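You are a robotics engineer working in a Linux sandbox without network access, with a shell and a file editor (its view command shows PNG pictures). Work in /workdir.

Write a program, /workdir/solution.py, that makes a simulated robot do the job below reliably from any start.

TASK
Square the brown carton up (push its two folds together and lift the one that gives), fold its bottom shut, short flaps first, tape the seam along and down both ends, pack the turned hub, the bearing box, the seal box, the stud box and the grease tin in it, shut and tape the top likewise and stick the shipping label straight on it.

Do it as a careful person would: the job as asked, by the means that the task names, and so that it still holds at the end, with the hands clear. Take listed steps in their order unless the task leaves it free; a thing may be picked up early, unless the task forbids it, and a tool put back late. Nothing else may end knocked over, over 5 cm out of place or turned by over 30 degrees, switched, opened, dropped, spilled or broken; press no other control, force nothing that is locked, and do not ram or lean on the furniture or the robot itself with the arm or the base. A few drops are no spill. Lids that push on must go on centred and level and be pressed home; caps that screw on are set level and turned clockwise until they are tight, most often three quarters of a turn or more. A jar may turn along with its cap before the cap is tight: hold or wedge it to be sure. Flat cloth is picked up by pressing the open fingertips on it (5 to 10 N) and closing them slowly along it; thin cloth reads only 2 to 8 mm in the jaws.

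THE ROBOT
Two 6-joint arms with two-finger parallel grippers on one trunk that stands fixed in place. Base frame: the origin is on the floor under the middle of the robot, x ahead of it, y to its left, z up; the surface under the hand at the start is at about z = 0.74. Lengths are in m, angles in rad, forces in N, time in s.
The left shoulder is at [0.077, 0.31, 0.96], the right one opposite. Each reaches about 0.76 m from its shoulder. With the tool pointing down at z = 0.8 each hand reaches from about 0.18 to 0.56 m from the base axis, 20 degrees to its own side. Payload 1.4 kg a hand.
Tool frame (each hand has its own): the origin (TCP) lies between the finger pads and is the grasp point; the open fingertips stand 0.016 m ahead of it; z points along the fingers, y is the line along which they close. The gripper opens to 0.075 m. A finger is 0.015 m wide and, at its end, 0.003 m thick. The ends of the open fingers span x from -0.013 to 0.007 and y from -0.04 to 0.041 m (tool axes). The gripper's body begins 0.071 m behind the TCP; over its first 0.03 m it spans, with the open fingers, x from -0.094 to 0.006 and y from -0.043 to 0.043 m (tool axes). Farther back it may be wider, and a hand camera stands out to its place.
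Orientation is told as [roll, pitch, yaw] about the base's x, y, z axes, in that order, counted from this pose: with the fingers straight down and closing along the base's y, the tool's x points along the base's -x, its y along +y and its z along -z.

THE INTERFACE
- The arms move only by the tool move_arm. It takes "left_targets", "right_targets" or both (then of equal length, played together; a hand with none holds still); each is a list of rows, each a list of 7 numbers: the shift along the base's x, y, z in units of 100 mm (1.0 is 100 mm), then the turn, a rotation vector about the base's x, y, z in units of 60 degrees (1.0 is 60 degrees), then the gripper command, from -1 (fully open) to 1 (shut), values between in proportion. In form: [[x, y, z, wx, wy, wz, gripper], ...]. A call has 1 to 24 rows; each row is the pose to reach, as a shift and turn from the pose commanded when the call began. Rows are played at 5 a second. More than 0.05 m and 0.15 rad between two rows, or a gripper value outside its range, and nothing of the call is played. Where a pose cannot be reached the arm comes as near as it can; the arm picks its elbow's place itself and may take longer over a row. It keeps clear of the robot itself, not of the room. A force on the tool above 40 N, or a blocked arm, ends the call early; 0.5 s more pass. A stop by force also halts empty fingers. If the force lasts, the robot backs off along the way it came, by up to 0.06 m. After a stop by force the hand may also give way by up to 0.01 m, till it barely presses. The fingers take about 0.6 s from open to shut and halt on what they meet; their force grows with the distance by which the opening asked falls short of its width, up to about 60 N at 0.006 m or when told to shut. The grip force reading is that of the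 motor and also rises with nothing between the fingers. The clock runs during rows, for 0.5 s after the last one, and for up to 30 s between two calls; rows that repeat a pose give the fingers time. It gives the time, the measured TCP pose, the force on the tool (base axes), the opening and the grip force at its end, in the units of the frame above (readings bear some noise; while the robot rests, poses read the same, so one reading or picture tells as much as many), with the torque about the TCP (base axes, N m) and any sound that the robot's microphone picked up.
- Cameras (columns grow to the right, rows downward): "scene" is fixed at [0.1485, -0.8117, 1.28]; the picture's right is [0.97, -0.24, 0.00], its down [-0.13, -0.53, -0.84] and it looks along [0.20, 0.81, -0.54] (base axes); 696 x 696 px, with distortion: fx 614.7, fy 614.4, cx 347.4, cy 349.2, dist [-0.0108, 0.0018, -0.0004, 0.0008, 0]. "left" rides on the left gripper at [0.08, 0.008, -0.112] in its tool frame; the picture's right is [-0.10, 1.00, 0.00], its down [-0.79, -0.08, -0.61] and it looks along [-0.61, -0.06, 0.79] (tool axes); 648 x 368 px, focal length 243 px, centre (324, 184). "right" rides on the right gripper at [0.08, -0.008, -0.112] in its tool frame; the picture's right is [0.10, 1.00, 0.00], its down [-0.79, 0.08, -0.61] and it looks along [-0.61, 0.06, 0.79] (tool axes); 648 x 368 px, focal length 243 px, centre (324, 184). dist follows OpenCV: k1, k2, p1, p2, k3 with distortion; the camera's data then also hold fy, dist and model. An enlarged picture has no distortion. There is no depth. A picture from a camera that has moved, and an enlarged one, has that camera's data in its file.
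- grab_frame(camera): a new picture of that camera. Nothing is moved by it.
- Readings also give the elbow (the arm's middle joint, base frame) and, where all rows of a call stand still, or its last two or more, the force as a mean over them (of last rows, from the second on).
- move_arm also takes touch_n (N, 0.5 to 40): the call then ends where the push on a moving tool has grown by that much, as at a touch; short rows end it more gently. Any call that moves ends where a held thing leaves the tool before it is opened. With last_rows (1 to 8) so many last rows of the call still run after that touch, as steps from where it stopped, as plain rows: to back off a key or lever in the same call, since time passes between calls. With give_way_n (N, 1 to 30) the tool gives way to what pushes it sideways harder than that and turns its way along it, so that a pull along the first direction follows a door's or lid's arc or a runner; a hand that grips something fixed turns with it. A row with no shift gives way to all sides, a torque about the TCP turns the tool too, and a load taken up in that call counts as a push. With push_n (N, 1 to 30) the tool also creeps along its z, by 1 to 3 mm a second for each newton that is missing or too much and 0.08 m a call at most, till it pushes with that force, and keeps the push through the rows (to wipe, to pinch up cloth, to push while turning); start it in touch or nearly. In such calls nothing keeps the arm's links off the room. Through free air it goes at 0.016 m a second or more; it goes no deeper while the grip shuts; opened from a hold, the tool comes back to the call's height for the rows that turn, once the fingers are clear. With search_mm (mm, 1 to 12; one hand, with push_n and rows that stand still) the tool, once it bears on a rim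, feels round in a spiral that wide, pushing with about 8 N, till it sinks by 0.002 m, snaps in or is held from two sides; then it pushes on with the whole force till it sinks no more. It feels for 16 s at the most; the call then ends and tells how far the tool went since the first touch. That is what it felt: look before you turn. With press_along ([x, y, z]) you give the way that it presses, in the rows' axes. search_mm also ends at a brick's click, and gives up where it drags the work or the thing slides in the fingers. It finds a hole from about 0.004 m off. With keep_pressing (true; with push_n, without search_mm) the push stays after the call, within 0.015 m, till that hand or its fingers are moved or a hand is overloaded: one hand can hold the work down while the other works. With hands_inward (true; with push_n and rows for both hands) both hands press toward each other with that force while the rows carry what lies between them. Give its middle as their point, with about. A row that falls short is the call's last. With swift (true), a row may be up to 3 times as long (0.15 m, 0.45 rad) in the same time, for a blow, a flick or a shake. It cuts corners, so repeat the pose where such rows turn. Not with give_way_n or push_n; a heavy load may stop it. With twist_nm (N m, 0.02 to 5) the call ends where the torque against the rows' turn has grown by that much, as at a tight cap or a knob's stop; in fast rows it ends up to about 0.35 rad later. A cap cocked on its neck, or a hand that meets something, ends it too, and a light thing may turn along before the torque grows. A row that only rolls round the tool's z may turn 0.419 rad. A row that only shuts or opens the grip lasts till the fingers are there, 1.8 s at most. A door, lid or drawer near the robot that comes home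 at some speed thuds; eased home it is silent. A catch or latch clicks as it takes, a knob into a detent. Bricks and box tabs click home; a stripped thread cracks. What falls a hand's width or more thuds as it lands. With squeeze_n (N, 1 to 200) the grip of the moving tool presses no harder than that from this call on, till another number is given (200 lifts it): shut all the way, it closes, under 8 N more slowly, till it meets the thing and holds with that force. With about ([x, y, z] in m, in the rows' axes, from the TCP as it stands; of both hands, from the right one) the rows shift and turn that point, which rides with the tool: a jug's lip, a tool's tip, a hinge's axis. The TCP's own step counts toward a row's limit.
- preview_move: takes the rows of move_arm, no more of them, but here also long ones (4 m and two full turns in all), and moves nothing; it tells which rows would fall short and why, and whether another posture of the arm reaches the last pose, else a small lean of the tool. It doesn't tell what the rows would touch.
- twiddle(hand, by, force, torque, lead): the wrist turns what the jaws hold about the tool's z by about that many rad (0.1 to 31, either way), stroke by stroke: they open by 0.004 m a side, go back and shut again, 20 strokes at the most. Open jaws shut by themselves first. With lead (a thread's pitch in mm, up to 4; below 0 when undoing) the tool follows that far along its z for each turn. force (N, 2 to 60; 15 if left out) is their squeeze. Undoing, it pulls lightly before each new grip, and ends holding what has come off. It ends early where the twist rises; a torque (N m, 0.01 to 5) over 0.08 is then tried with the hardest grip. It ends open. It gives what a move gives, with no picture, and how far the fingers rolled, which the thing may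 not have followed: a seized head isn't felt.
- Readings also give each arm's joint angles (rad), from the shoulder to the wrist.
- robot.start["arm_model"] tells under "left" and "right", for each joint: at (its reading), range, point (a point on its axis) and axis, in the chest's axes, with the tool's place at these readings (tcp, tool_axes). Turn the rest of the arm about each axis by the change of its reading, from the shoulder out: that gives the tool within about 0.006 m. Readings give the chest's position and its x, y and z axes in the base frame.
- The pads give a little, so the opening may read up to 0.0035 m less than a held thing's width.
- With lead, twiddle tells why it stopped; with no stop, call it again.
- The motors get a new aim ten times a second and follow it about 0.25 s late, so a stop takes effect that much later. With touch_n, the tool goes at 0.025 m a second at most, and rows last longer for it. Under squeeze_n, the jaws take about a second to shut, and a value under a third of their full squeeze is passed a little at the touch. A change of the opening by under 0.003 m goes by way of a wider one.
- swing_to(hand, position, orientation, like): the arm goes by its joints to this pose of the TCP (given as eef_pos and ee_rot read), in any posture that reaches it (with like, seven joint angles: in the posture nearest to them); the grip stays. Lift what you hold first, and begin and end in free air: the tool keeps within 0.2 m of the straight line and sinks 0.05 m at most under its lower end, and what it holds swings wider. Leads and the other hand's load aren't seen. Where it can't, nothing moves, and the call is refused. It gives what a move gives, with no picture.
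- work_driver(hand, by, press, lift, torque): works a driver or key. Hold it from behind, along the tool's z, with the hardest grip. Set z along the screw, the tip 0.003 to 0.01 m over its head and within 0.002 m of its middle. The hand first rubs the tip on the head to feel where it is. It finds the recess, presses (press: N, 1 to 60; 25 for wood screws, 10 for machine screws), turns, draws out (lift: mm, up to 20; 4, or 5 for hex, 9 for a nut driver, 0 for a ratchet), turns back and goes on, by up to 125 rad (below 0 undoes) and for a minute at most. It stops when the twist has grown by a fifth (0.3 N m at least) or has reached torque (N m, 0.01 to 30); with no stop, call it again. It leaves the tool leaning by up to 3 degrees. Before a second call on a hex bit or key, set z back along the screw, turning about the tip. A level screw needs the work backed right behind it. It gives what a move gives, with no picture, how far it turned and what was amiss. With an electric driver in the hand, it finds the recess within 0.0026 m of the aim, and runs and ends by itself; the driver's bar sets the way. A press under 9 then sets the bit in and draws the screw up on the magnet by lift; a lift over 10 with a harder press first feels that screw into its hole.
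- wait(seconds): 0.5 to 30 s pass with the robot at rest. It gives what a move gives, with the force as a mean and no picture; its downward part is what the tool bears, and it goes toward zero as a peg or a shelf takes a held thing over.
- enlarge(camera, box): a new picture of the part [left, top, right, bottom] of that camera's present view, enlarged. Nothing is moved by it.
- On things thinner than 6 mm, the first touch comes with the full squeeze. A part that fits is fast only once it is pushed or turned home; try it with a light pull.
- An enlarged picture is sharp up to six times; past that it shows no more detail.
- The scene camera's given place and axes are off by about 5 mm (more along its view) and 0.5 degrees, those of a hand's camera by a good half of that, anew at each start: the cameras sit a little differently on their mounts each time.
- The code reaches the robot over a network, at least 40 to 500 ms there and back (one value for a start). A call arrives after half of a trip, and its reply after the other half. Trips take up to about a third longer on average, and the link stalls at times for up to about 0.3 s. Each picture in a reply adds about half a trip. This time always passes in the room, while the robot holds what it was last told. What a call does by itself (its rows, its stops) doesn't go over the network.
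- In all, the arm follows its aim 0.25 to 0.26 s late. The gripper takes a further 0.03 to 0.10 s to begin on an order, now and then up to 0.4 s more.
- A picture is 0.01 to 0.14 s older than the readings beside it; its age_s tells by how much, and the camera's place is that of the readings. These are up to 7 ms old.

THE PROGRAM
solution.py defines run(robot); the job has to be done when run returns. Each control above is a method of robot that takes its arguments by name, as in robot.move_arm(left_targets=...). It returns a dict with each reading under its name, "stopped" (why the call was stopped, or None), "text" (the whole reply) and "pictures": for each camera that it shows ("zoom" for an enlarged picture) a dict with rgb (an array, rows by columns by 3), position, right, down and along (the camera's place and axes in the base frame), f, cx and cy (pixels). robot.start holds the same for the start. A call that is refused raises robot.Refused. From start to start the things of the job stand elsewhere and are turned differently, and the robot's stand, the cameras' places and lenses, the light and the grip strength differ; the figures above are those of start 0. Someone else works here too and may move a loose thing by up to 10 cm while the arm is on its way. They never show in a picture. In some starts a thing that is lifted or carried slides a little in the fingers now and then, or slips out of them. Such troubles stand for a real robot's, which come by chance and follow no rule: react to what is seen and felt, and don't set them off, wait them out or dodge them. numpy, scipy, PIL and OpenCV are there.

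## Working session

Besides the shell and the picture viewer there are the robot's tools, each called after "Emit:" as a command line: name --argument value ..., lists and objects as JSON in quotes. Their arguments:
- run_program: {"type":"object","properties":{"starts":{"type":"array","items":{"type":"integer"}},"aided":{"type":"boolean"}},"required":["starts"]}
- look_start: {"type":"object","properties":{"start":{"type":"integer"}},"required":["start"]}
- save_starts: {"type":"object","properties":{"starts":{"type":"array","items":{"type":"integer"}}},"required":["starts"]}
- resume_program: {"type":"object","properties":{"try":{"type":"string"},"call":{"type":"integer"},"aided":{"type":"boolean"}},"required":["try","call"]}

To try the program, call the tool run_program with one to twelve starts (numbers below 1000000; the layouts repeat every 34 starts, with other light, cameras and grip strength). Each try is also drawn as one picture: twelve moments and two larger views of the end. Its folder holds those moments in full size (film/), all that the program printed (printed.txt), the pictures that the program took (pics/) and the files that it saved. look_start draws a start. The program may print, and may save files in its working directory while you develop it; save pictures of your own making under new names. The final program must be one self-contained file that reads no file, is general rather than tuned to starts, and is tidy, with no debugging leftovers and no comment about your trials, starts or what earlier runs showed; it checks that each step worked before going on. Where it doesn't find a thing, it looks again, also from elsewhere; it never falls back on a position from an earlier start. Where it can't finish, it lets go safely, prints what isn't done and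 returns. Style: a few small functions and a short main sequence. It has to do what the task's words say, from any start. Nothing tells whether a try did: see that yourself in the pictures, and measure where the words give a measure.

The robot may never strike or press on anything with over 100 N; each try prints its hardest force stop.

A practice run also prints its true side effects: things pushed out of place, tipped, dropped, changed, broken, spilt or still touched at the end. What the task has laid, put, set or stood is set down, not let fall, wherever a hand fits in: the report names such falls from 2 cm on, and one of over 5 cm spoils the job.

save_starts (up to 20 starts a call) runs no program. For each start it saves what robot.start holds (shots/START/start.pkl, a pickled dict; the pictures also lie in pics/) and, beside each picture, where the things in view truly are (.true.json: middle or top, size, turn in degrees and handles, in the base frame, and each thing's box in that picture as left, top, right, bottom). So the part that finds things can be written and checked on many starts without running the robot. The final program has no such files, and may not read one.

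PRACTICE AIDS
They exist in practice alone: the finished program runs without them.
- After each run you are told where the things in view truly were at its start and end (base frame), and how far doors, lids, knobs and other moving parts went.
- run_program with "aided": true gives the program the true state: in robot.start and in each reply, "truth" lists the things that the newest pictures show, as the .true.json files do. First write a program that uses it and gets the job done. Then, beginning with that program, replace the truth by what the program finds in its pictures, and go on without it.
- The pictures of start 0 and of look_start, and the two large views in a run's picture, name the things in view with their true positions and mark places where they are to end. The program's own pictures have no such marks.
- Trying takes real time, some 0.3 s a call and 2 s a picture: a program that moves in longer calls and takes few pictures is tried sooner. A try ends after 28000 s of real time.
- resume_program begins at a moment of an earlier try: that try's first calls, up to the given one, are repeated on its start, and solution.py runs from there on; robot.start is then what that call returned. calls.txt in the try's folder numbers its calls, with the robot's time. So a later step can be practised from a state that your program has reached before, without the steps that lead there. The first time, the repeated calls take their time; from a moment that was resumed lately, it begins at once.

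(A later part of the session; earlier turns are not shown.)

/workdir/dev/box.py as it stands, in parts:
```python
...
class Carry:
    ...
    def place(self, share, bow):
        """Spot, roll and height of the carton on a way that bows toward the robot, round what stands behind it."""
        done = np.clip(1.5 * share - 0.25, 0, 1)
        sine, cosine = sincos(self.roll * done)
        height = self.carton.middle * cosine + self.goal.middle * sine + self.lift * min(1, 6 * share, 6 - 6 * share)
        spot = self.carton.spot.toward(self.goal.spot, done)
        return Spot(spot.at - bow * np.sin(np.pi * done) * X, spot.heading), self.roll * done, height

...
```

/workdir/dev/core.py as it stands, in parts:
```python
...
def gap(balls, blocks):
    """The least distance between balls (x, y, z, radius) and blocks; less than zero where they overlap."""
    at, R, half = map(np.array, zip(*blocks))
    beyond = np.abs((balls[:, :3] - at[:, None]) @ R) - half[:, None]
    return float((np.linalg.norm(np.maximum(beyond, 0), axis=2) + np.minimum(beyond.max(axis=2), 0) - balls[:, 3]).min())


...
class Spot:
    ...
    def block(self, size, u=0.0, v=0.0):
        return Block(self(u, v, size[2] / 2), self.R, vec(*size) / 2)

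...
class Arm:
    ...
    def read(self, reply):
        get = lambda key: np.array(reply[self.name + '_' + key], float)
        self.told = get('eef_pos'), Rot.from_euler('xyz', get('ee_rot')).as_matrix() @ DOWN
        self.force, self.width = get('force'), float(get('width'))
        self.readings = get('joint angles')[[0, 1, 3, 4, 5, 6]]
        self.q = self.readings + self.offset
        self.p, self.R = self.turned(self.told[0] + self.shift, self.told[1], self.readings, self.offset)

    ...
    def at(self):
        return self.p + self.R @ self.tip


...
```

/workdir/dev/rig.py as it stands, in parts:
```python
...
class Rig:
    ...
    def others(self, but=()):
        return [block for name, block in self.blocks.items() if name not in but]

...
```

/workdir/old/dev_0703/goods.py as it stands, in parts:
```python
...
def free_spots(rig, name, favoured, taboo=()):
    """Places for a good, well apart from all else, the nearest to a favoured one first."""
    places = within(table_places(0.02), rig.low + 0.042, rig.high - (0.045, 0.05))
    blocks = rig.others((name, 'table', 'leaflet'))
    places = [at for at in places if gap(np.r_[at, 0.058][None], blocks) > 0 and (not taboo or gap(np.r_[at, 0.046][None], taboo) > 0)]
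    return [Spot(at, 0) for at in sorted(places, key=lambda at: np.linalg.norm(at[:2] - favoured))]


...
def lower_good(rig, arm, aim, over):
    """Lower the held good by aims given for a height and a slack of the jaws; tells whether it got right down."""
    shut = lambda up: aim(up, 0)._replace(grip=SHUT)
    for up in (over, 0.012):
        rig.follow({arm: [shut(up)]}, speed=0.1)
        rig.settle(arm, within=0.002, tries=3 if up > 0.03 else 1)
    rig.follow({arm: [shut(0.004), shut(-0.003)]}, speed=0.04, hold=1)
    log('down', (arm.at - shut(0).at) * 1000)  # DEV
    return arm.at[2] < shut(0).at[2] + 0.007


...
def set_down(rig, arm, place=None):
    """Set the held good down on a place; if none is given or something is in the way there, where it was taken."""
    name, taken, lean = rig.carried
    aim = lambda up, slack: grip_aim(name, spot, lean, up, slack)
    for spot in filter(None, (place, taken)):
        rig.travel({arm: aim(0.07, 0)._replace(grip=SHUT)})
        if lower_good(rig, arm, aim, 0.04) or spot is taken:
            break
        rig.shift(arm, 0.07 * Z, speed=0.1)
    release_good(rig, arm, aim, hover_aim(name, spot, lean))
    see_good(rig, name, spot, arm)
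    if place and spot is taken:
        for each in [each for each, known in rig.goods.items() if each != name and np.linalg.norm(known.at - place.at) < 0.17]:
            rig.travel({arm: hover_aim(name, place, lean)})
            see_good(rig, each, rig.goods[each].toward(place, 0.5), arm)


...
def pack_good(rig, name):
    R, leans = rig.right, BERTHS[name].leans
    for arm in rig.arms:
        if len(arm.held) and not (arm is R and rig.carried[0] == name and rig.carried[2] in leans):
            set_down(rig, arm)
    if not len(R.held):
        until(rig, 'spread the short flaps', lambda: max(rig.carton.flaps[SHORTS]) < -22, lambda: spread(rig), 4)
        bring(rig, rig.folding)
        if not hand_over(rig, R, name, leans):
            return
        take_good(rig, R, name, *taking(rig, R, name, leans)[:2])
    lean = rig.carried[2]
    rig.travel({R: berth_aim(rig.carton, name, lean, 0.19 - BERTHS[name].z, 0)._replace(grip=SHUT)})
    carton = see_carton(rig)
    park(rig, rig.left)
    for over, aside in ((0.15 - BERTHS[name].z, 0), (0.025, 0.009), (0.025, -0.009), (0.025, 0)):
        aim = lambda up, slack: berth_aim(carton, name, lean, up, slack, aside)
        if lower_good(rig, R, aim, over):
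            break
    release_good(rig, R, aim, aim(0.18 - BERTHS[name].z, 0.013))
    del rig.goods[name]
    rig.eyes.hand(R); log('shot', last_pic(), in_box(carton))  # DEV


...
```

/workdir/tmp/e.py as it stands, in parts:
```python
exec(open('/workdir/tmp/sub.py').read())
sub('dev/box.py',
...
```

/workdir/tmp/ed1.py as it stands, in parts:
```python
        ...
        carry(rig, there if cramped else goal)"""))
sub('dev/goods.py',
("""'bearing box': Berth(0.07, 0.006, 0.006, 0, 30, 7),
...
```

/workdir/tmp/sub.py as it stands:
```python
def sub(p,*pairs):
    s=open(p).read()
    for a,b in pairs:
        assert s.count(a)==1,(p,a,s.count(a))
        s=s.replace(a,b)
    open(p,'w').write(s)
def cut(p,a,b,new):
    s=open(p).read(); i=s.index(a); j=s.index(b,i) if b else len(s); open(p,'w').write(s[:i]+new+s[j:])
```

```bash
cd /workdir; cat dev/rig.py dev/plan.py dev/main.py; cat tmp/rp.py; cat tmp/r344.py
```

```text
class Stuck(Exception):
    """A step that cannot be done."""


class Upset(Stuck):
    """A step that went amiss and may be tried again."""


def blend(a, b, share):
    """The aim that share of the way from aim a to aim b."""
    R = Rot.from_rotvec(share * rotvec(b.R @ a.R.T)).as_matrix() @ a.R
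    return Aim(a.at + share * (b.at - a.at), R, b.grip, *(old + share * (new - old) for old, new in zip(a[3:], b[3:])))


def after(last, aim):
    """An aim in which what was left out stays as it was."""
    return Aim(*(old if new is None else new for old, new in zip(last, aim)))


def steps_between(a, b, speed, spin):
    """How many rows it takes from one pose to another."""
    return int(np.ceil(5 * max(np.linalg.norm(b[0] - a[0]) / speed,
                               np.linalg.norm(rotvec(b[1] @ a[1].T)) / spin, 0.01)))


class Rig:
    """Both arms and the cameras."""

    def __init__(self, robot):
        self.robot = robot
        self.left, self.right = Arm('left', robot.start), Arm('right', robot.start)
        self.arms = (self.left, self.right)
        self.reply, self.eyes = robot.start, Eyes(robot, self.arms)
        self.goods, self.zones, self.slides, self.grasp, self.gun_home = {}, [], [], None, None
        self.blocks = {'table': Block(vec(0.6, 0, TABLE - 0.1), np.eye(3), vec(0.4, 1, 0.1)),
                       'bench': Block(vec(0, 0, 0.77), np.eye(3), vec(0.165, 0.48, 0.1))}

    def note(self, reply):
        self.reply = reply
        for arm in self.arms:
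            arm.read(reply)
        return reply

    def play(self, aims, **options):
        """Play equally many aims for one or both arms as rows; a call that ends early is an upset."""
        rows, last = {arm: [] for arm in aims}, {arm: arm.sent for arm in aims}
        for step in zip(*aims.values()):
            step = [arm.reachable(aim) for arm, aim in zip(aims, step)]
            sent = {arm: arm.command(aim) for arm, aim in zip(aims, step)}
            count = max(steps_between(last[arm], sent[arm], 0.245, 0.74) for arm in aims)
            for arm, aim in zip(aims, step):
                ends = [Aim(*pose, aim.grip, aim.push) for pose in (last[arm], sent[arm])]
                rows[arm] += [(blend(*ends, (k + 1) / count), aim) for k in range(count)]
            last = sent
        for first in range(0, len(rows[arm]), 24):
            targets = {arm.name + '_targets': [
                [*((row.at - arm.sent[0]) * 10).tolist(), *(rotvec(row.R @ arm.sent[1].T) / np.radians(60)).tolist(),
                 row.grip] for row, _ in part[first:first + 24]] for arm, part in rows.items()}
            reply = self.note(self.robot.move_arm(**targets, **options))
            for arm, part in rows.items():
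                row, arm.aim = part[first:first + 24][-1]
                arm.sent = row[:2]
                self.trace(arm, reply)  # DEV
            trouble = reply['stopped'] or next((key for key in reply if 'out of reach' in key or 'leant on' in key), None)
            if trouble:
                for arm in self.arms if reply['stopped'] else rows:
                    self.relax(arm)
                raise Upset(trouble)

    def relax(self, arm):
        """Command an arm to stand where it is, so that the next rows start from a known pose."""
        with suppress(self.robot.Refused):
            angles = Rot.from_matrix(arm.told[1] @ DOWN).as_euler('xyz')
            told = arm.told
            self.note(self.robot.swing_to(hand=arm.name, position=arm.told[0].tolist(), orientation=angles.tolist(),
                                          like=np.insert(arm.readings, 2, 0).tolist()))
        arm.reset(arm.aim.grip)
        arm.sent, arm.trim = told, np.zeros(6)
        self.trace(arm, self.reply)  # DEV

    def follow(self, paths, speed=0.2, spin=0.7, hold=0, **options):
        """Move arms together in straight lines through equally many aims each."""
        aims = {arm: [arm.aim] for arm in paths}
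        for step in zip(*paths.values()):
            legs = {arm: (aims[arm][-1], after(aims[arm][-1], to)) for arm, to in zip(paths, step)}
            count = max(steps_between(arm.command(a), arm.command(b), speed, spin) for arm, (a, b) in legs.items())
            for arm, (a, b) in legs.items():
                aims[arm] += [blend(a, b, (k + 1) / count) for k in range(count)]
        self.play({arm: part[1:] + part[-1:] * hold for arm, part in aims.items()}, **options)

    def others(self, but=()):
        return [block for name, block in self.blocks.items() if name not in but]

    @contextmanager
    def ignoring(self, names):
        known, self.blocks = self.blocks, {name: block for name, block in self.blocks.items() if name not in names}
        yield
        self.blocks = known

    def ease(self, arm, aim, blocks):
        """How freely an arm stands at an aim: the room of its joints (rad) or of its body (dm), whichever is less."""
        q, room = arm.solve(*arm.tool(aim))
        if room < 0:
            return room
        sent = arm.balls(q + arm.bias(aim, q) if aim.push.any() else q - arm.offset, aim.grip) - np.r_[arm.shift, 0]
        return min(room, 10 * gap(arm.balls(q, aim.grip)[:-2], blocks), 10 * gap(sent, [self.blocks['bench']]))

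    def easiest(self, arm, styles, aims, blocks, enough):
        """Of several styles, each of which gives some aims, the first easy enough or else the easiest; and its ease."""
        return best_of(styles, lambda style: (self.ease(arm, aim, blocks) for aim in aims(style)), enough)

    def partner(self, arm, margin=0.0):
        """Blocks that fill the other arm."""
        other = self.arms[arm is self.left]
        balls = other.body(other.q, SHUT)[1:len(other.held) + 22:2]
        return [Block(ball[:3], np.eye(3), np.full(3, ball[3] + margin)) for ball in balls]

    def apart(self, *aims):
        """How far (dm) the two arms stay from each other at their aims."""
        left, right = (arm.body(arm.solve(*arm.tool(aim))[0], aim.grip) for arm, aim in zip(self.arms, aims))
        return 10 * (np.linalg.norm(left[:, None, :3] - right[:, :3], axis=2) - left[:, 3:] - right[:, 3]).min()

    def route(self, arm, goal, margin):
        """Joint angles that lead an arm round the known things and the other arm to a goal."""
        blocks = self.others() + self.partner(arm, margin)
        ends = (arm.aim, goal)
        vias = [arm.reachable(aim._replace(at=aim.at + up * Z - back * aim.R[:, 2]))
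                for aim in ends for up, back in ((0.05, 0), (0.11, 0), (0.18, 0), (0.02, 0.06), (0.1, 0.08))]
        midway = blend(*ends, 0.5)
        vias += [arm.reachable(aim._replace(at=midway.at + up * Z)) for aim, up in ((midway, 0.02), (midway, 0.07), (goal, 0.01), (arm.aim, 0.01))]
        vias += [Aim(arm.shoulder + (x, y, 0.08), facing(np.degrees(np.arctan2(y, x)), 35))
                 for x, y in ((0.36, 0), (0.3, -0.2), (0.3, 0.2))]
        nodes = np.array([arm.confined(arm.solve(*arm.tool(aim))[0], 0.03) for aim in (*ends, *vias)])
        room = lambda q: gap(arm.balls(q, goal.grip), blocks)
        need = np.minimum([room(q) - 0.003 for q in nodes[:2]], 0.025)
        length = np.linalg.norm((nodes[:, None] - nodes) * (2, 2, 2, 1, 1, 0.5), axis=2) + 0.2
        cost = length + [2 * arm.load[0] * (arm.chain(q)[0][2] - TABLE) ** 2 for q in nodes]
        tried = set()
        while True:
            before = shortest_path(cost, indices=1, return_predecessors=True)[1]
            way = [0]
            while way[-1] != 1:
                way.append(before[way[-1]])
            fresh = [leg for leg in zip(way, way[1:]) if leg not in tried]
            if not fresh:
                return nodes[way]
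            for i, j in fresh:
                tried |= {(i, j), (j, i)}
                steps = np.linspace(nodes[i], nodes[j], int(length[i, j] / 0.1) + 2)
                wanted = np.min([need[k] + 0.06 * np.linalg.norm(steps - nodes[k], axis=1) for k in (0, 1)], axis=0)
                lack = (np.minimum(wanted, 0.025) - [room(q) for q in steps]).max()
                cost[(i, j), (j, i)] += 2000 * max(lack, 0)

    def lead(self, arm, goal, margin):
        """Move an arm through free air by its joints, which keeps the way within reach."""
        way = self.route(arm, goal, margin)
        poses = [arm.chain(q)[:2] for a, b in zip(way, way[1:])
                 for q in np.linspace(a, b, int(np.abs((b - a) * (1.4, 1.4, 1.4, 1, 1, 1)).max() / 0.13) + 2)[1:]]
        arm.trim = np.zeros(6)
        self.play({arm: [Aim(p + R @ arm.tip, R, goal.grip) for p, R in poses[:-1]] + [goal]})

    def sidestep(self, arm):
        """Shift an arm that has come too near the trunk or the other arm to where it has more room."""
        robot, things, grip = self.partner(arm, 0.055) + [self.blocks['bench']], self.others(), arm.aim.grip
        need = min(gap(arm.balls(arm.q, grip), things), 0.01)

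        def room(aim):
            q, joints = arm.solve(*arm.tool(aim))
            return gap(arm.balls(q, grip), robot) + 10 * min(gap(arm.balls(q, grip), things) - need, 0) + min(joints - 0.03, 0)
        if gap(arm.balls(arm.q, grip), robot) < 0.02 and not arm.aim.push.any():
            with suppress(Upset):
                self.follow({arm: [max((Aim(arm.at + 0.05 * way, arm.aim.R) for way in BALL), key=room)]}, speed=0.1)

    def travel(self, goals):
        """Bring arms to their goals, one after the other."""
        goals = {arm: arm.reachable(after(arm.aim, goal)) for arm, goal in goals.items()}
        crowded = lambda arm: -gap(arm.balls(arm.solve(*arm.tool(goals[arm]))[0], SHUT), self.partner(arm))
        for margin in (0.01, 0.04, 0.06, 0.07):
            try:
                for arm in sorted(goals, key=crowded):
                    if not all(map(np.allclose, goals[arm], arm.aim)):
                        self.lead(arm, goals[arm], margin)
                return
            except Upset as trouble:
                if margin > 0.06 or 'out of reach' not in str(trouble):
                    raise
                for arm in self.arms:
                    self.sidestep(arm)

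    def arrive(self, goals, what, has_moved):
        """Bring hands near a thing and look whether it still stands where it stood, which may take them away again."""
        self.travel(goals)
        if has_moved():
            raise Upset(f'the {what} has been moved')
        self.travel(goals)

    def go(self, arm, at=None, R=None, grip=None, push=np.zeros(3), **options):
        self.follow({arm: [Aim(at, R, grip, push)]}, **options)

    def shift(self, arm, by, **options):
        self.go(arm, arm.aim.at + by, **options)

    def steer(self, arm, *ways):
        """Allow, in the next moves, for how far an arm has strayed along directions in which nothing holds it."""
        arm.trim = arm.trim + 0.7 * np.r_[sum(((arm.aim.at - arm.at) @ way) * way for way in ways), np.zeros(3)]

    def settle(self, *arms, within=0.0015, tries=3):
        """Take out sag and friction, so that arms in free air stand where they were sent."""
        for done in range(tries):
            off = {arm: np.r_[arm.tool(arm.aim)[0] - arm.p, rotvec(arm.aim.R @ arm.R.T)] for arm in arms}
            off = {arm: error for arm, error in off.items()
                   if np.linalg.norm(error[:3]) > within or np.linalg.norm(error[3:]) > 0.025}
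            if not off:
                return
            for arm, error in off.items():
                if done and np.linalg.norm(error[:3]) > 0.016:
                    raise Upset(f'the {arm.name} hand is held up')
                arm.trim = arm.trim + 0.8 * error
            self.play({arm: [arm.aim] for arm in off})




SEALED = np.repeat([0.0, 90.0], 4)


def near_spots(x, y, way, ways):
    """Spots round a favoured one, the nearest first."""
    spots = [Spot((x + dx, y + dy), way + by) for dx in np.arange(-0.04, 0.101, 0.02) for dy in np.arange(-0.16, 0.121, 0.02) for by in ways]
    return sorted(spots, key=Spot((x, y), way).off)


def room(rig, blocks):
    """How far (dm) some blocks stay from the things that remain in their places."""
    return 10 * clearance(blocks, rig.others(('table', 'carton', *GOODS)))


def footing(rig, spot):
    """How far (dm) a standing carton stays from the table's near edge."""
    return 10 * (cuboid(spot.block((LONG, WIDE, HIGH)))[:, 0].min() - rig.low[0])


def both_ends_up(spot):
    return Carton(spot, True, 90, np.zeros(8)), Carton(spot, True, 90, SEALED)


def opening_station(rig):
    def eases(spot):
        yield 30 * (min(spot(0.018, -0.132)[0], spot(0.28, -0.03)[0]) - rig.low[0]) - 0.2
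        yield from (opening_hands(rig, spot.moved(0, v), gaping)[-1] for gaping, v in ((False, 0), (True, 0.014)))
        yield drag_holds(rig, rig.carton.base, spot)[1] - 0.05
        tube = flat_carton(spot.moved(0, 0.02)).opened(90)
        yield Carry(rig, tube, tube._replace(spot=rig.folding)).ease
    return best_of(near_spots(max(rig.low[0] + 0.15, 0.43), -0.17, -90, (0, -10, 10, -20, 20, -30)), eases, 0.07)[0]


def folding_station(rig):
    """Where the short flaps are folded and the goods are packed."""
    def eases(spot):
        upturned, upright = both_ends_up(spot)
        yield footing(rig, spot) - 0.08
        yield room(rig, upright.bent(SHORTS, -80).boards()) - 0.1
        yield room(rig, upturned._replace(standing=False).boards()) - 0.05
        yield from (rig.ease(rig.right, berth_aim(upright, name, lean, up, 0), rig.others(['carton', 'table']))
                    for name, berth in BERTHS.items() for lean in berth.leans for up in (0, 0.09))
        for carton, first in ((upright, -60), (upturned, -25)):
            yield from (ease for _, ease in flap_styles(rig, carton, ((first,), (30,), (70,), (140,))).values())
        taped, lying = both_ends_up(rig.taping), upright._replace(standing=False)
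        yield from (Carry(rig, *ends).ease for ends in ((lying, upturned), (taped[0], lying), (lying, upright), (upright, taped[1]), (upturned, taped[0])))
    return best_of(near_spots(max(rig.low[0] + 0.13, 0.41), -0.17, -85, (0, -10, 10, -20)), eases, 0.06)[0]


def taping_station(rig):
    """Where the long flaps are folded and taped."""
    L, R = rig.arms

    def eases(spot):
        yield np.interp(footing(rig, spot), (-0.35, -0.25, -0.06), (-0.1, 0.03, 0.06))
        yield room(rig, both_ends_up(spot)[1].boards()) - 0.1
        for carton in both_ends_up(spot)[::-1]:
            near = rig.others(['carton', 'roll', 'handle'])
            yield from (rig.ease(L, aim, near) for aim in (steadying_aim(carton, 0, 15, 3), astride_aim(carton, 0, 0.03, 16)))
            hold_gun(rig, LIFTED)
            rolling = [roller_aim(rig, carton, *pose) for pose in ROLLER_WAY]
            rolling = [rig.ease(R, aim, near) for aim in rolling] + [rig.apart(steadying_aim(carton), aim) - 0.42 for aim in rolling[-3:-1]]
            R.work_with(FINGERTIP)
            rig.grasp = None
            yield from rolling
            yield from (ease for _, ease in long_styles(rig, carton).values())
        yield from (Carry(rig, carton, carton).ease for carton in both_ends_up(spot))
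    return best_of(near_spots(max(rig.low[0] + 0.12, 0.4), -0.2, -50, (0, 8, 15, -8)), eases, 0.06)[0]


def labelling_station(rig):
    def eases(spot):
        carton = rig.carton._replace(spot=spot)
        yield footing(rig, spot) + 0.12
        yield room(rig, carton.boards()) - 0.1
        yield label_style(rig, carton)[1]
        yield Carry(rig, rig.carton, carton).ease
    return best_of(near_spots(*rig.carton.spot.at[:2], rig.carton.spot.heading, (0, -10, 10)), eases, 0.06)[0]


def plan_stations(rig):
    """Choose where to work on the carton, and note the zones that have to be free of goods."""
    with rig.ignoring(GOODS):
        rig.taping = taping_station(rig)
        rig.folding = folding_station(rig)
        rig.opening = opening_station(rig)
    log('plan', *('%.2f,%.2f,%.0f |' % (*s.at[:2], s.heading) for s in (rig.opening, rig.folding, rig.taping)))  # DEV
    dragged = [rig.carton.base.toward(rig.opening, share).block((0.39, 0.27, 0.1), 0.075) for share in (0.3, 0.6, 1)]
    rig.zones = dragged + [rig.opening.block((0.38, 0.32, 0.1), 0, -0.01), rig.folding.block((0.4, 0.24, 0.1)), rig.taping.block((0.36, 0.22, 0.1))]


def make_room(rig):
    """Put the tape gun and the goods out of the way of the work."""
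    rig.gun_rest = gun_rest(rig)
    move_gun(rig, rig.gun_rest)
    plan_stations(rig)
    stow(rig)


def turn_upright(rig):
    for _ in range(2):
        roll_over(rig, rig.folding)


def put_gun_back(rig):
    park(rig, rig.left)
    move_gun(rig, rig.gun_home or rig.gun)


def let_go(rig):
    """Set down what the hands hold and take them away from the work."""
    with suppress(Stuck, rig.robot.Refused):
        withdraw(rig)
        if rig.grasp:
            lay_gun(rig, rig.gun_rest)
        for arm in rig.arms:
            if len(arm.held):
                set_down(rig, arm)
    with suppress(Stuck, rig.robot.Refused):
        park(rig, *rig.arms)


STEPS = (('find the things', survey),
         ('make room', make_room),
         ('square the carton up', square),
         ('stand it bottom up', lambda rig: roll_over(rig, rig.folding)),
         ('fold the short bottom flaps', fold_shorts),
         ('fold the long bottom flaps', fold_longs),
         ('tape the bottom', tape),
         ('turn the carton upright', turn_upright),
         ('pack the goods', pack),
         ('fold the short top flaps', fold_shorts),
         ('fold the long top flaps', fold_longs),
         ('tape the top', tape),
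         ('stick the label on', stick_label),
         ('put the tape gun back', put_gun_back))
# offline replay of the pictures of a final-build try
exec(open('/workdir/tmp/off.py').read())
log=lambda *a: print(*a) if a[0] in ('plan','table','hook','move','move slide','fold','carry') or VERB else None
VERB=False; shot=lambda *a:None; last_pic=lambda:''; in_box=lambda *a:''; TRUTH={}
class Try:
    def __init__(s,run,start):
        s.d='/workdir/runs/%s_start%d'%(run,start); s.st=pickle.load(open('/workdir/shots/%d/start.pkl'%start,'rb'))
        class Rb: start=s.st; Refused=KeyError
        s.rig=rig=Rig(Rb); s.mount={}
        for a in rig.arms:
            c=Camera(s.st['pictures'][a.name]); p,R=a.told; s.mount[a.name]=((c.at-p)@R,R.T@c.R)
        s.names=sorted(os.path.basename(f)[:-4] for f in glob.glob(s.d+'/pics/*.png'))
        s.names.sort(key=lambda n:int(n.split('_')[0]))
    def pic(s,n):
        j=json.load(open('%s/pics/%s.json'%(s.d,n))) if os.path.exists('%s/pics/%s.json'%(s.d,n)) else {}
        if n.endswith('scene'): j={**s.st['pictures']['scene'],**j}
        return {**j,'rgb':cv2.imread('%s/pics/%s.png'%(s.d,n))[:,:,::-1].copy()}
    def pose(s,n,width=.075):
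        a=getattr(s.rig,n.split('_')[1]); c=Camera(s.pic(n)); t,M=s.mount[a.name]; R=c.R@M.T; p=c.at-R@t
        q=a.solve(p+a.shift,R)[0]
        a.read({a.name+'_'+k:v for k,v in {'eef_pos':p,'ee_rot':Rot.from_matrix(R@DOWN).as_euler('xyz'),'force':np.zeros(3),'width':width,'joint angles':np.insert(q,2,0)}.items()})
        a.reset(jaws(width)); return a
    def views(s,lo,hi,width=.075):
        ns=[n for n in s.names if lo<=int(n.split('_')[0])<=hi]; out=[]
        for k,n in enumerate(ns):
            for m in ns[k:k+(3 if n.endswith('zoom') else 2 if n.endswith('left') else 1)]:
                if m.endswith(('left','right')): s.pose(m,width)
            out.append(s.rig.eyes.view(s.pic(n),getattr(s.rig,n.split('_')[1],None)))
        return out
    def survey(s):
        rig=s.rig; first=[rig.eyes.view(s.st['pictures'][n],a) for n,a in (('scene',None),('left',rig.left),('right',rig.right))]
        hi=[int(n.split('_')[0]) for n in s.names if n.endswith('scene') and not n.startswith('000')][0]
        note=rig.note; rig.note=lambda r:None
        ok=take_stock(rig,first+s.views(1,hi)); rig.note=note
        return ok
def fake(rig):
    def play(aims,**o):
        for a,v in aims.items():
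            a.aim=a.reachable(v[-1]); a.p,a.R=a.tool(a.aim); a.q=a.solve(a.p,a.R)[0]
    rig.play=play
def pose_str(a): 
    z=a.R[:,2]; return '%s at %s lean %.0f head %.0f'%(a.name,a.at.round(3),np.degrees(np.arccos(-z[2])),heading(z))
exec(open('/workdir/tmp/rp.py').read())
T=Try('075',344); rig=T.rig; print(T.survey(),rig.carton.base.at,rig.eyes.errors[:9])
rig.gun_rest=gun_rest(rig); note_gun(rig,rig.gun_rest); plan_stations(rig)
for k in GOODS: rig.blocks.pop(k)
c=flat_carton(rig.opening); note_carton(rig,c)
for lo,w in ((169,2),(175,2),(186,2),(195,12),(200,12),(209,12),(218,75)):
    v=T.views(lo,lo+2,0.0); c,q=max((fit_carton(v,c.opened(x)) for x in {w,2,12}),key=lambda f:f[1]); note_carton(rig,c)
    print(lo,c.base.at[:2].round(3),round(c.spot.heading),'w%.0f q%.2f'%(c.wall,q),pose_str(rig.left),'|',pose_str(rig.right))
    if lo in (169,195): h=opening_hands(rig,c.base,lo==195); print('   drawn',h[1],'ease',h[3],'lip',c.base(.018,-.102))
print('----')
def show(n,c,q): print(n,c.spot.at[:2].round(3),round(c.spot.heading),'w%.0f q%.2f'%(c.wall,q),c.flaps[:4].round(),pose_str(rig.left),'|',pose_str(rig.right))
prev=rig.carton
v=T.views(221,246); VERB=True; c=find_carton(v,[prev.opened(w) for w in (75,45,15)],np.zeros(4,bool)); VERB=False; show(221,c,0); note_carton(rig,c)
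for lo,guess in ((247,None),(256,'f'),(261,None),(272,'r'),(277,None),(287,'s'),(293,None),(320,None),(325,None),(333,None),(338,None),(346,None),(352,None),(362,None)):
    v=T.views(lo,lo+2,0.06 if lo in(261,272,293) or lo>=325 else 0.0); g=[rig.carton]
    if guess=='f': g=[rig.carton._replace(spot=rig.folding),rig.carton]
    if guess=='r': g=[rig.carton.rolled(rig.folding),rig.carton]
    if guess=='s': g=[rig.carton.bent(SHORTS,a) for a in (88,60,20,-10)]
    if lo>325: g=[rig.carton._replace(spot=rig.folding,wall=90),rig.carton] if lo in(333,346,362) else g
    loose=np.any([x.flaps[:4]!=rig.carton.flaps[:4] for x in g],axis=0)
    c=find_carton(v,g,loose)
    if c is None: print(lo,'none'); c=(find_carton(T.views(lo+3,lo+24),g,loose) if lo==293 else None) or g[0]
    note_carton(rig,c); show(lo,c,fit_carton(v,c,False)[1]); c2,q2=fit_carton(v,c.bent([3],35),True); print('      alt w%.0f q%.2f'%(c2.wall,q2),c2.spot.at[:2],round(c2.spot.heading),c2.flaps[:4].round())
```

```bash
cd /workdir; cat > tmp/e1.py <<'EOF'
exec(open('/workdir/tmp/sub.py').read())
sub('dev/goods.py',
('''tells whether it got right down."""''','''tells how far it stays too high."""'''),
("    return arm.at[2] < shut(0).at[2] + 0.007\n","    return arm.at[2] - shut(0).at[2]\n"),
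("""        if lower_good(rig, arm, aim, 0.04) or spot is taken:
            break
""","""        if lower_good(rig, arm, aim, 0.04) < 0.014 or spot is taken:
            break
        rig.barred.append(place.block((0.01, 0.01, 0.01)))
"""),
("        if lower_good(rig, R, aim, over):\n","        if lower_good(rig, R, aim, over) < 0.007:\n"),
("""    blocks = rig.others((name, 'table', 'leaflet'))
    places = [at for at in places if gap(np.r_[at, 0.058][None], blocks) > 0 and""","""    blocks, taboo = rig.others((name, 'table', 'leaflet')), [*taboo, *rig.barred]
    places = [at for at in places if gap(np.r_[at, 0.058][None], blocks) > 0 and"""),
)
sub('dev/rig.py',("self.goods, self.zones, self.slides, self.grasp, self.gun_home = {}, [], [], None, None","self.goods, self.zones, self.barred, self.slides, self.grasp, self.gun_home = {}, [], [], [], None, None"))
EOF
python3 tmp/e1.py; ls runs/075_start343/pics | tail -50 | tr '\n' ' '; cat runs/075_start343/printed.txt | cut -c1-300; cat tmp/r351.py; cat tmp/p2.py
```

```text
519_right.json 519_right.png 522_zoom.json 522_zoom.png 523_left.json 523_left.png 526_left.json 526_left.png 527_right.json 527_right.png 530_left.json 530_left.png 531_right.json 531_right.png 535_left.json 535_left.png 536_right.json 536_right.png 539_left.json 539_left.png 540_right.json 540_right.png 543_left.json 543_left.png 544_right.json 544_right.png 545_scene.json 545_scene.png 548_left.json 548_left.png 549_right.json 549_right.png 552_left.json 552_left.png 553_right.json 553_right.png 556_left.json 556_left.png 557_right.json 557_right.png 560_left.json 560_left.png 561_right.json 561_right.png 564_left.json 564_left.png 565_right.json 565_right.png 566_scene.json 566_scene.png Interrupted while trying to pack the turned hub: stopped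 in row 3 (left hand): the held thing left the tool; the commanded pose is now the measured one.
Stopped: the turned hub is not to be seen. Not done: pack the goods, fold the short top flaps, fold the long top flaps, tape the top, stick the label on, put the tape gun back.
exec(open('/workdir/tmp/rp.py').read())
T=Try('075',351); rig=T.rig; print(T.survey(),{k:v.at[:2].round(3) for k,v in rig.goods.items()},rig.eyes.errors[:9])
rig.gun_rest=gun_rest(rig); note_gun(rig,rig.gun_rest); plan_stations(rig); rig.zones=[]
for n in ('490_left','517_left','520_left','546_left','549_left','698_left','704_left'): print(n,pose_str(T.pose(n)))
note_good(rig,'bearing box',Spot((.317,.106),1)); note_good(rig,'turned hub',Spot((.314,.292),0))
note_carton(rig,both_ends_up(Spot((.414,-.162),-86))[1].bent(SHORTS,-45))
L,R=rig.arms; name='turned hub'
for lean in LEANS: s,l,e=taking(rig,L,name,[lean]); print(lean,s.heading,e)
sp=relay_spots(rig,R,name,BERTHS[name].leans); print([s.at[:2].round(2) for s in sp])
take_good=lambda rig,arm,name,spot,lean: print('take',spot.at,spot.heading,lean)
def set_down(rig,arm,place):
    print('place',place.at,place.heading)
    for lean in LEANS:
        aim=grip_aim(name,place,lean,0,0)._replace(grip=SHUT); print(lean,rig.ease(L,aim,beside(rig,name)))
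    global PLACE; PLACE=place
hand_over(rig,R,name,BERTHS[name].leans)
exec(open('tmp/off.py').read())
import multiprocessing as mp
def one(i):
    global log
    out=[]; log=lambda *a: out.append(' '.join(map(str,a)))
    rig=layout(i); t=time.time()
    rig.rest=gun_rest(rig); note_gun(rig,rig.rest); out.clear()
    plan_stations(rig); zones=rig.zones
    pickle.dump(([(s.at,s.heading) for s in (rig.rest,rig.opening,rig.folding,rig.taping)],[tuple(z) for z in zones]),open('tmp/plan_%d.pkl'%i,'wb'))
    for k in GOODS: rig.blocks.pop(k,None)
    note_carton(rig,both_ends_up(rig.taping)[1].bent(range(4),90)); s,e=labelling_station(rig)
    return '%d %.2f %s lab %.2f,%.2f,%.0f e%.2f %.0fs'%(i,rig.low[0],' '.join(out)[5:],*s.at[:2],s.heading,e,time.time()-t) if s.off(rig.taping)>.001 or e<.06 else '%d %.2f %s %.0fs'%(i,rig.low[0],' '.join(out)[5:],time.time()-t)
if __name__=='__main__':
    ids=list(map(int,sys.argv[1:])) or range(34)
    with mp.Pool(2) as p:
        for r in p.imap(one,ids): print(r.replace('0.','.'),flush=True)
```

```bash
cd /workdir; cat dev/eyes.py | sed -n 1,244p
```

```text
TABLE_TINT = vec(-0.185, 0.225)
Fit = namedtuple('Fit', 'numbers quality errors moves')
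CAMERA_DOUBT = np.r_[np.tile([0.012, 0.015, 0.02, 0.04, 0.03, 0.05] + [0.003] * 3 + [0.0015] * 3 + [0.004] * 3, 2), [0.006] * 3, [0.009] * 3]
CUBE = np.array([(x, y, z) for x in (-1, 1) for y in (-1, 1) for z in (-1, 1)], float)
BALL = np.array([v / np.linalg.norm(v) for v in np.mgrid[-1:2, -1:2, -1:2].reshape(3, -1).T if v.any()])
FINGER = np.array([(0.008, -0.002, 0.019), (-0.012, -0.002, 0.019), (0.008, 0.005, 0.019), (0.008, -0.002, -0.07),
                   (0.008, 0.028, -0.05), (-0.075, -0.002, -0.065), (-0.075, 0.03, -0.065)])
PALM = Block(vec(-0.044, 0, -0.085), np.eye(3), vec(0.052, 0.056, 0.018))


def ramp(value, low, high):
    return np.clip((value - low) / (high - low), 0, 1)


def cuboid(block):
    return block.at + (CUBE * block.half) @ block.R.T


def drum(spot, radius, low, high, u=0.0, v=0.0):
    """The corners of an upright cylinder."""
    return np.array([spot(u + radius * c, v + radius * s, z) for s, c in map(sincos, range(0, 360, 20)) for z in (low, high)])


def log_colours(camera):
    """Each pixel's brightness, and its red and blue against its green."""
    logs = np.log(cv2.GaussianBlur(camera.rgb.astype(np.float32), (0, 0), 0.6) + 4)
    return np.dstack([logs.mean(axis=2), logs[..., ::2] - logs[..., 1:2]])


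def colour_cast(camera):
    """How far a camera's brightness and colours are off, judged by the bluer parts of the table."""
    pixels = camera.project(np.mgrid[0.36:0.56:0.01, -0.8:0.3:0.01, TABLE:1].reshape(3, -1).T).astype(int)
    columns, rows = pixels[((pixels > 0) & (pixels < camera.rgb.shape[1::-1])).all(axis=1)].T
    colours = log_colours(camera)[rows, columns]
    return np.median(colours[np.argsort(colours @ (0, 1, -1))[:len(colours) // 2]], axis=0) - (0, *TABLE_TINT)


class View(Camera):
    """A picture sorted by colour, with the part that the robot leaves open and the ways its camera may be off."""

    def __init__(self, picture, cast, pivot, basis, doubt):
        super().__init__(picture)
        self.pivot, self.basis, self.doubt = pivot, basis, np.repeat(doubt, 3)
        colours = log_colours(self) - np.float32(cast)
        bluish = (np.abs(colours[..., 1:] - TABLE_TINT) < 0.11).all(axis=2) & (colours[..., 0] > -0.8)
        if bluish.mean() > 0.02:
            colours -= np.median(colours[bluish], axis=0) - (0, *TABLE_TINT)
        self.light, self.tint, self.maps = colours[..., 0], colours[..., 1:], {}
        self.open = np.pad(np.ones_like(self.light)[3:-3, 3:-3], 3)

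    def hide(self, points):
        """Leave out what lies behind the hull of these points."""
        points = points[(points - self.at) @ self.R[:, 2] > 0.02]
        if len(points) > 2:
            cv2.fillConvexPoly(self.open, cv2.convexHull(self.project(points).astype(np.int32)), 0)

    def share(self, colour):
        """How surely each pixel has this colour."""
        if colour not in self.maps:
            self.maps[colour] = COLOURS[colour](*np.moveaxis(self.tint, 2, 0), self.light).astype(np.float32)
        return self.maps[colour]

    def sees(self, points):
        return sample(self.open, self.project(points)) * ((points - self.at) @ self.R[:, 2] > 0.03)

    def moved(self, by):
        view, R = copy(self), Rot.from_rotvec(by[3:]).as_matrix()
        view.at, view.R, view.pivot = self.pivot + R @ (self.at - self.pivot) + by[:3], R @ self.R, self.pivot + by[:3]
        return view


def hued(hue, spread, strength):
    def share(red, blue, light):
        off = np.abs((np.degrees(np.arctan2(blue, red)) - hue + 180) % 360 - 180)
        return ramp(off, spread + 6, spread - 6) * ramp(np.hypot(red, blue), 0.6 * strength, 1.4 * strength)
    return share


def table_like(red, blue, light):
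    return ramp(np.hypot(red - 1.1 * TABLE_TINT[0], blue - 1.1 * TABLE_TINT[1]), 0.24, 0.12)


COLOURS = {'brown': hued(-52, 22, 0.18), 'red': hued(-5, 20, 0.45), 'yellow': hued(-80, 10, 0.5),
           'green': hued(-145, 25, 0.3), 'blue': hued(130, 20, 0.58), 'table': table_like,
           'thing': lambda *pixel: 1 - table_like(*pixel),
           'white': lambda red, blue, light: ramp(np.hypot(red, blue), 0.22, 0.12) * ramp(light, 0.15, 0.5),
           'grey': lambda red, blue, light: ramp(np.hypot(red, blue), 0.2, 0.1) * ramp(light, -0.7, -0.4),
           'dark': lambda red, blue, light: ramp(light, -0.05, -0.4)}


def first_hits(eye, rays, hulls):
    """Which hull each ray meets first (-1 for none), and how far along it."""
    depths = np.full((len(hulls) + 1, len(rays)), 1e3)
    for k, hull in enumerate(hulls):
        slope = rays @ hull.equations[:, :3].T + 1e-12
        depth = -(hull.equations @ np.r_[eye, 1]) / slope
        enter, leave = np.where(slope < 0, depth, 0).max(axis=1), np.where(slope > 0, depth, 1e3).min(axis=1)
        depths[k + 1] = np.where(np.maximum(enter, 0) < leave, enter, 2e3)
    return depths.argmin(axis=0) - 1, depths.min(axis=0)


def contour(view, solids, hulls, spacing=0.006):
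    """Points on the visible outlines of solids, as mixes of corners, with pixel, normal and what lies to each side."""
    corners = np.vstack([points for points, _ in solids])
    rows, first = [], 0
    for k, hull in enumerate(hulls):
        front = hull.equations @ np.r_[view.at, 1] > 0
        for face, side in zip(*np.nonzero(front[:, None] & ~front[hull.neighbors])):
            i, j = np.delete(hull.simplices[face], side) + first
            if np.cross(corners[i] - view.at, corners[j] - view.at) @ (hull.points.mean(axis=0) - view.at) < 0:
                i, j = j, i
            count = int(np.linalg.norm(corners[i] - corners[j]) / spacing + 0.3)
            rows += [(k, i, j, (step + 0.5) / count) for step in range(count)]
        first += len(hull.points)
    own, i, j, part = np.reshape(rows, (-1, 4)).T
    single = np.eye(len(corners))
    mix = single[i.astype(int)] * (1 - part[:, None]) + single[j.astype(int)] * part[:, None]
    points = mix @ corners
    pixel = view.project(points)
    along = view.project(points + 0.01 * (corners[j.astype(int)] - corners[i.astype(int)])) - pixel
    normal = along[:, ::-1] * (1, -1) / (np.linalg.norm(along, axis=1, keepdims=True) + 1e-9)
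    seen = view.sees(points) > 0.5
    if not seen.any():
        return mix[seen], pixel[seen], normal[seen], own[seen], own[seen]
    mix, pixel, normal, own = mix[seen], pixel[seen], normal[seen], own[seen]
    inner, near = first_hits(view.at, view.rays(pixel - 0.05 * normal), hulls)
    outer, far = first_hits(view.at, view.rays(pixel + 2.5 * normal), hulls)
    colours = np.array([colour for _, colour in solids] + ['none'])
    seen = (inner == own) & (far > near + np.where(colours[inner] == colours[outer], 0.012, -0.001))
    return mix[seen], pixel[seen], normal[seen], inner[seen], outer[seen]


def sample(image, pixels):
    return map_coordinates(image, (pixels[..., 1], pixels[..., 0]), order=1, mode='nearest', prefilter=False)


def find_edges(view, solids, hulls, reach):
    """For points on the outlines, where the picture has the edge that belongs there, and how clearly."""
    mix, pixel, normal, inner, outer = contour(view, solids, hulls)
    if not len(mix):
        return mix, pixel, normal, np.zeros(0)
    steps = np.arange(-reach - 3, reach + 3.1, 0.5)
    lines = pixel[:, None] + steps[:, None] * normal[:, None]
    drop = lambda values: uniform_filter1d(values[:, :-6] - values[:, 6:], 5, axis=1)
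    colours = np.array([colour for _, colour in solids] + ['none'])
    clear = 0.6 * ramp(np.abs(drop(sample(view.light, lines))), 0.03, 0.3) * (reach < 7)
    for colour in set(colours[inner]):
        outline = (colours[inner] == colour) & (colours[outer] != colour)
        if outline.any():
            clear[outline] = drop(sample(view.share(colour), lines[outline]))
    clear, steps = clear * sample(view.open, lines)[:, 3:-3], steps[3:-3]
    best = (clear * (1 - 0.35 * np.abs(steps / reach))).argmax(axis=1)
    peak = np.maximum(clear - 0.7 * clear[np.arange(len(best)), best, None], 0) * (np.abs(steps - steps[best, None]) < 2.6)
    offset = peak @ steps / (peak.sum(axis=1) + 1e-9)
    return mix, pixel + offset[:, None] * normal, normal, ramp(clear[np.arange(len(best)), best], 0.15, 0.6)


def fit(views, model, guess, doubt, reaches=(20, 12, 6, 4, 3), shared=0.0):
    """Adjust a model's numbers, and the cameras, till its outlines lie on the edges in the pictures.

    Gives the numbers, the share of the outline that was found, the cameras' shared errors and each view's move."""
    count = len(guess)
    lift = np.hstack([np.vstack([view.basis for view in views]) * shared,
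                      np.diag(np.concatenate([view.doubt for view in views]))]).reshape(len(views), 6, -1)
    x = np.zeros(count + lift.shape[2])
    for reach in reaches:
        numbers, moves = guess + doubt * x[:count], lift @ x[count:]
        solids = model(numbers)
        hulls = [ConvexHull(points) for points, _ in solids]
        edges = [find_edges(view.moved(move), solids, hulls, reach) for view, move in zip(views, moves)]
        clear = np.concatenate([edge[3] for edge in edges])

        def misses(solids, moves):
            corners = np.vstack([points for points, _ in solids])
            return np.concatenate([((view.moved(move).project(mix @ corners) - found) * normal).sum(axis=1)
                                   for view, move, (mix, found, normal, _) in zip(views, moves, edges)])

        miss = misses(solids, moves)
        by_number = [(misses(model(numbers + step), moves) - miss) * 100 for step in np.diag(doubt) / 100]
        by_move = [(misses(solids, moves + step) - miss) * 1e4 for step in np.eye(6) / 1e4]
        by_move = np.einsum('kn,nkj->jn', by_move, np.repeat(lift, [len(edge[3]) for edge in edges], axis=0))
        slope, step = np.vstack([*by_number, by_move]), np.zeros(len(x))
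        for width in np.geomspace(reach, reach / 4, 6):
            weight = clear / (1 + ((miss + step @ slope) / width) ** 2) ** 2 / (2 + reach ** 2 / 4)
            step = -np.linalg.solve((slope * weight) @ slope.T + np.eye(len(x)), (slope * weight) @ miss + x)
        x = x + step
    slack = [max(2, 0.002 * view.K[0, 0] / np.linalg.norm(solids[0][0][0] - view.at)) for view in views]
    found = clear * (np.abs(miss + step @ slope) < np.repeat(slack, [len(edge[3]) for edge in edges]))
    return Fit(guess + doubt * x[:count], found.sum() / (len(found) + 10),
               shared * x[count:count + len(CAMERA_DOUBT)], lift @ x[count:])


class Eyes:
    """The three cameras, with what is known of their errors: each arm's joints and mount, and the fixed one's place."""

    def __init__(self, robot, arms):
        self.robot, self.arms, self.errors = robot, arms, np.zeros(len(CAMERA_DOUBT))
        self.usual = {arm: arm.levers(arm.solve(vec(0.38, arm.shoulder[1] / 2, 0.88), facing(0, 10))[0])[0] for arm in arms}
        cameras = {name: Camera(picture) for name, picture in robot.start['pictures'].items()}
        self.scene, self.casts = cameras['scene'], {name: colour_cast(camera) for name, camera in cameras.items()}

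    def view(self, picture, holder=None):
        basis, at = np.zeros((6, len(self.errors))), np.array(picture['position'], float)
        if holder:
            (pivot, R), (shifts, turns), none = holder.told, holder.levers(holder.q), np.zeros((3, 3))
            first = 15 * self.arms.index(holder)
            basis[:, first:first + 15] = np.block([[shifts - self.usual[holder], np.eye(3), R, np.cross(R.T, pivot - at).T],
                                                   [turns, none, none, R]])
            strain = 1 + 0.5 * holder.load[0] + 0.3 * np.linalg.norm(holder.aim.push)
            view = View(picture, self.casts[holder.name], pivot, basis, strain * vec(0.0015, 0.006))
            for side in (1, -1):
                view.hide(pivot + (FINGER * (1, side, 1) + side * holder.width / 2 * Y) @ R.T)
            view.hide(pivot + cuboid(PALM) @ R.T)
        else:
            basis[:, 30:] = np.eye(6)
            view = View(picture, self.casts['scene'], at, basis, (0.0005, 0.0005))
        view = view.moved(basis @ self.errors)
        for arm in self.arms:
            balls = arm.held if arm is holder else arm.balls(arm.q, jaws(arm.width))
            for ball in np.c_[arm.p + balls[:, :3] @ arm.R.T, balls[:, 3]] if arm is holder else balls:
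                view.hide(ball[:3] + 1.1 * ball[3] * BALL)
        return view

    def hand(self, arm):
        return self.view(self.robot.grab_frame(camera=arm.name)['pictures'][arm.name], arm)

    def fixed(self):
        return self.view(self.robot.grab_frame(camera='scene')['pictures']['scene'])

    def close_up(self, at, size=0.5):
        """The fixed camera's view of a place, enlarged."""
        whole = vec(*self.scene.rgb.shape[1::-1])
        half = np.minimum(whole / whole.max() * size / 2 * self.scene.K[0, 0] / np.linalg.norm(at - self.scene.at), whole / 2)
        middle = np.clip(self.scene.project(at), half, whole - half)
        box = [int(v) for v in (*(middle - half), *(middle + half))]
        return self.view(self.robot.enlarge(camera='scene', box=box)['pictures']['zoom'])

    def learn(self, errors, views):
        """Take over newly found errors; gives the views set right."""
        self.errors = self.errors + errors
        for k, arm in enumerate(self.arms):
            arm.offset = self.errors[15 * k:15 * k + 6]
            arm.shift = self.errors[15 * k + 6:15 * k + 9] - self.usual[arm] @ arm.offset
        return [view.moved(view.basis @ errors) for view in views]
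```

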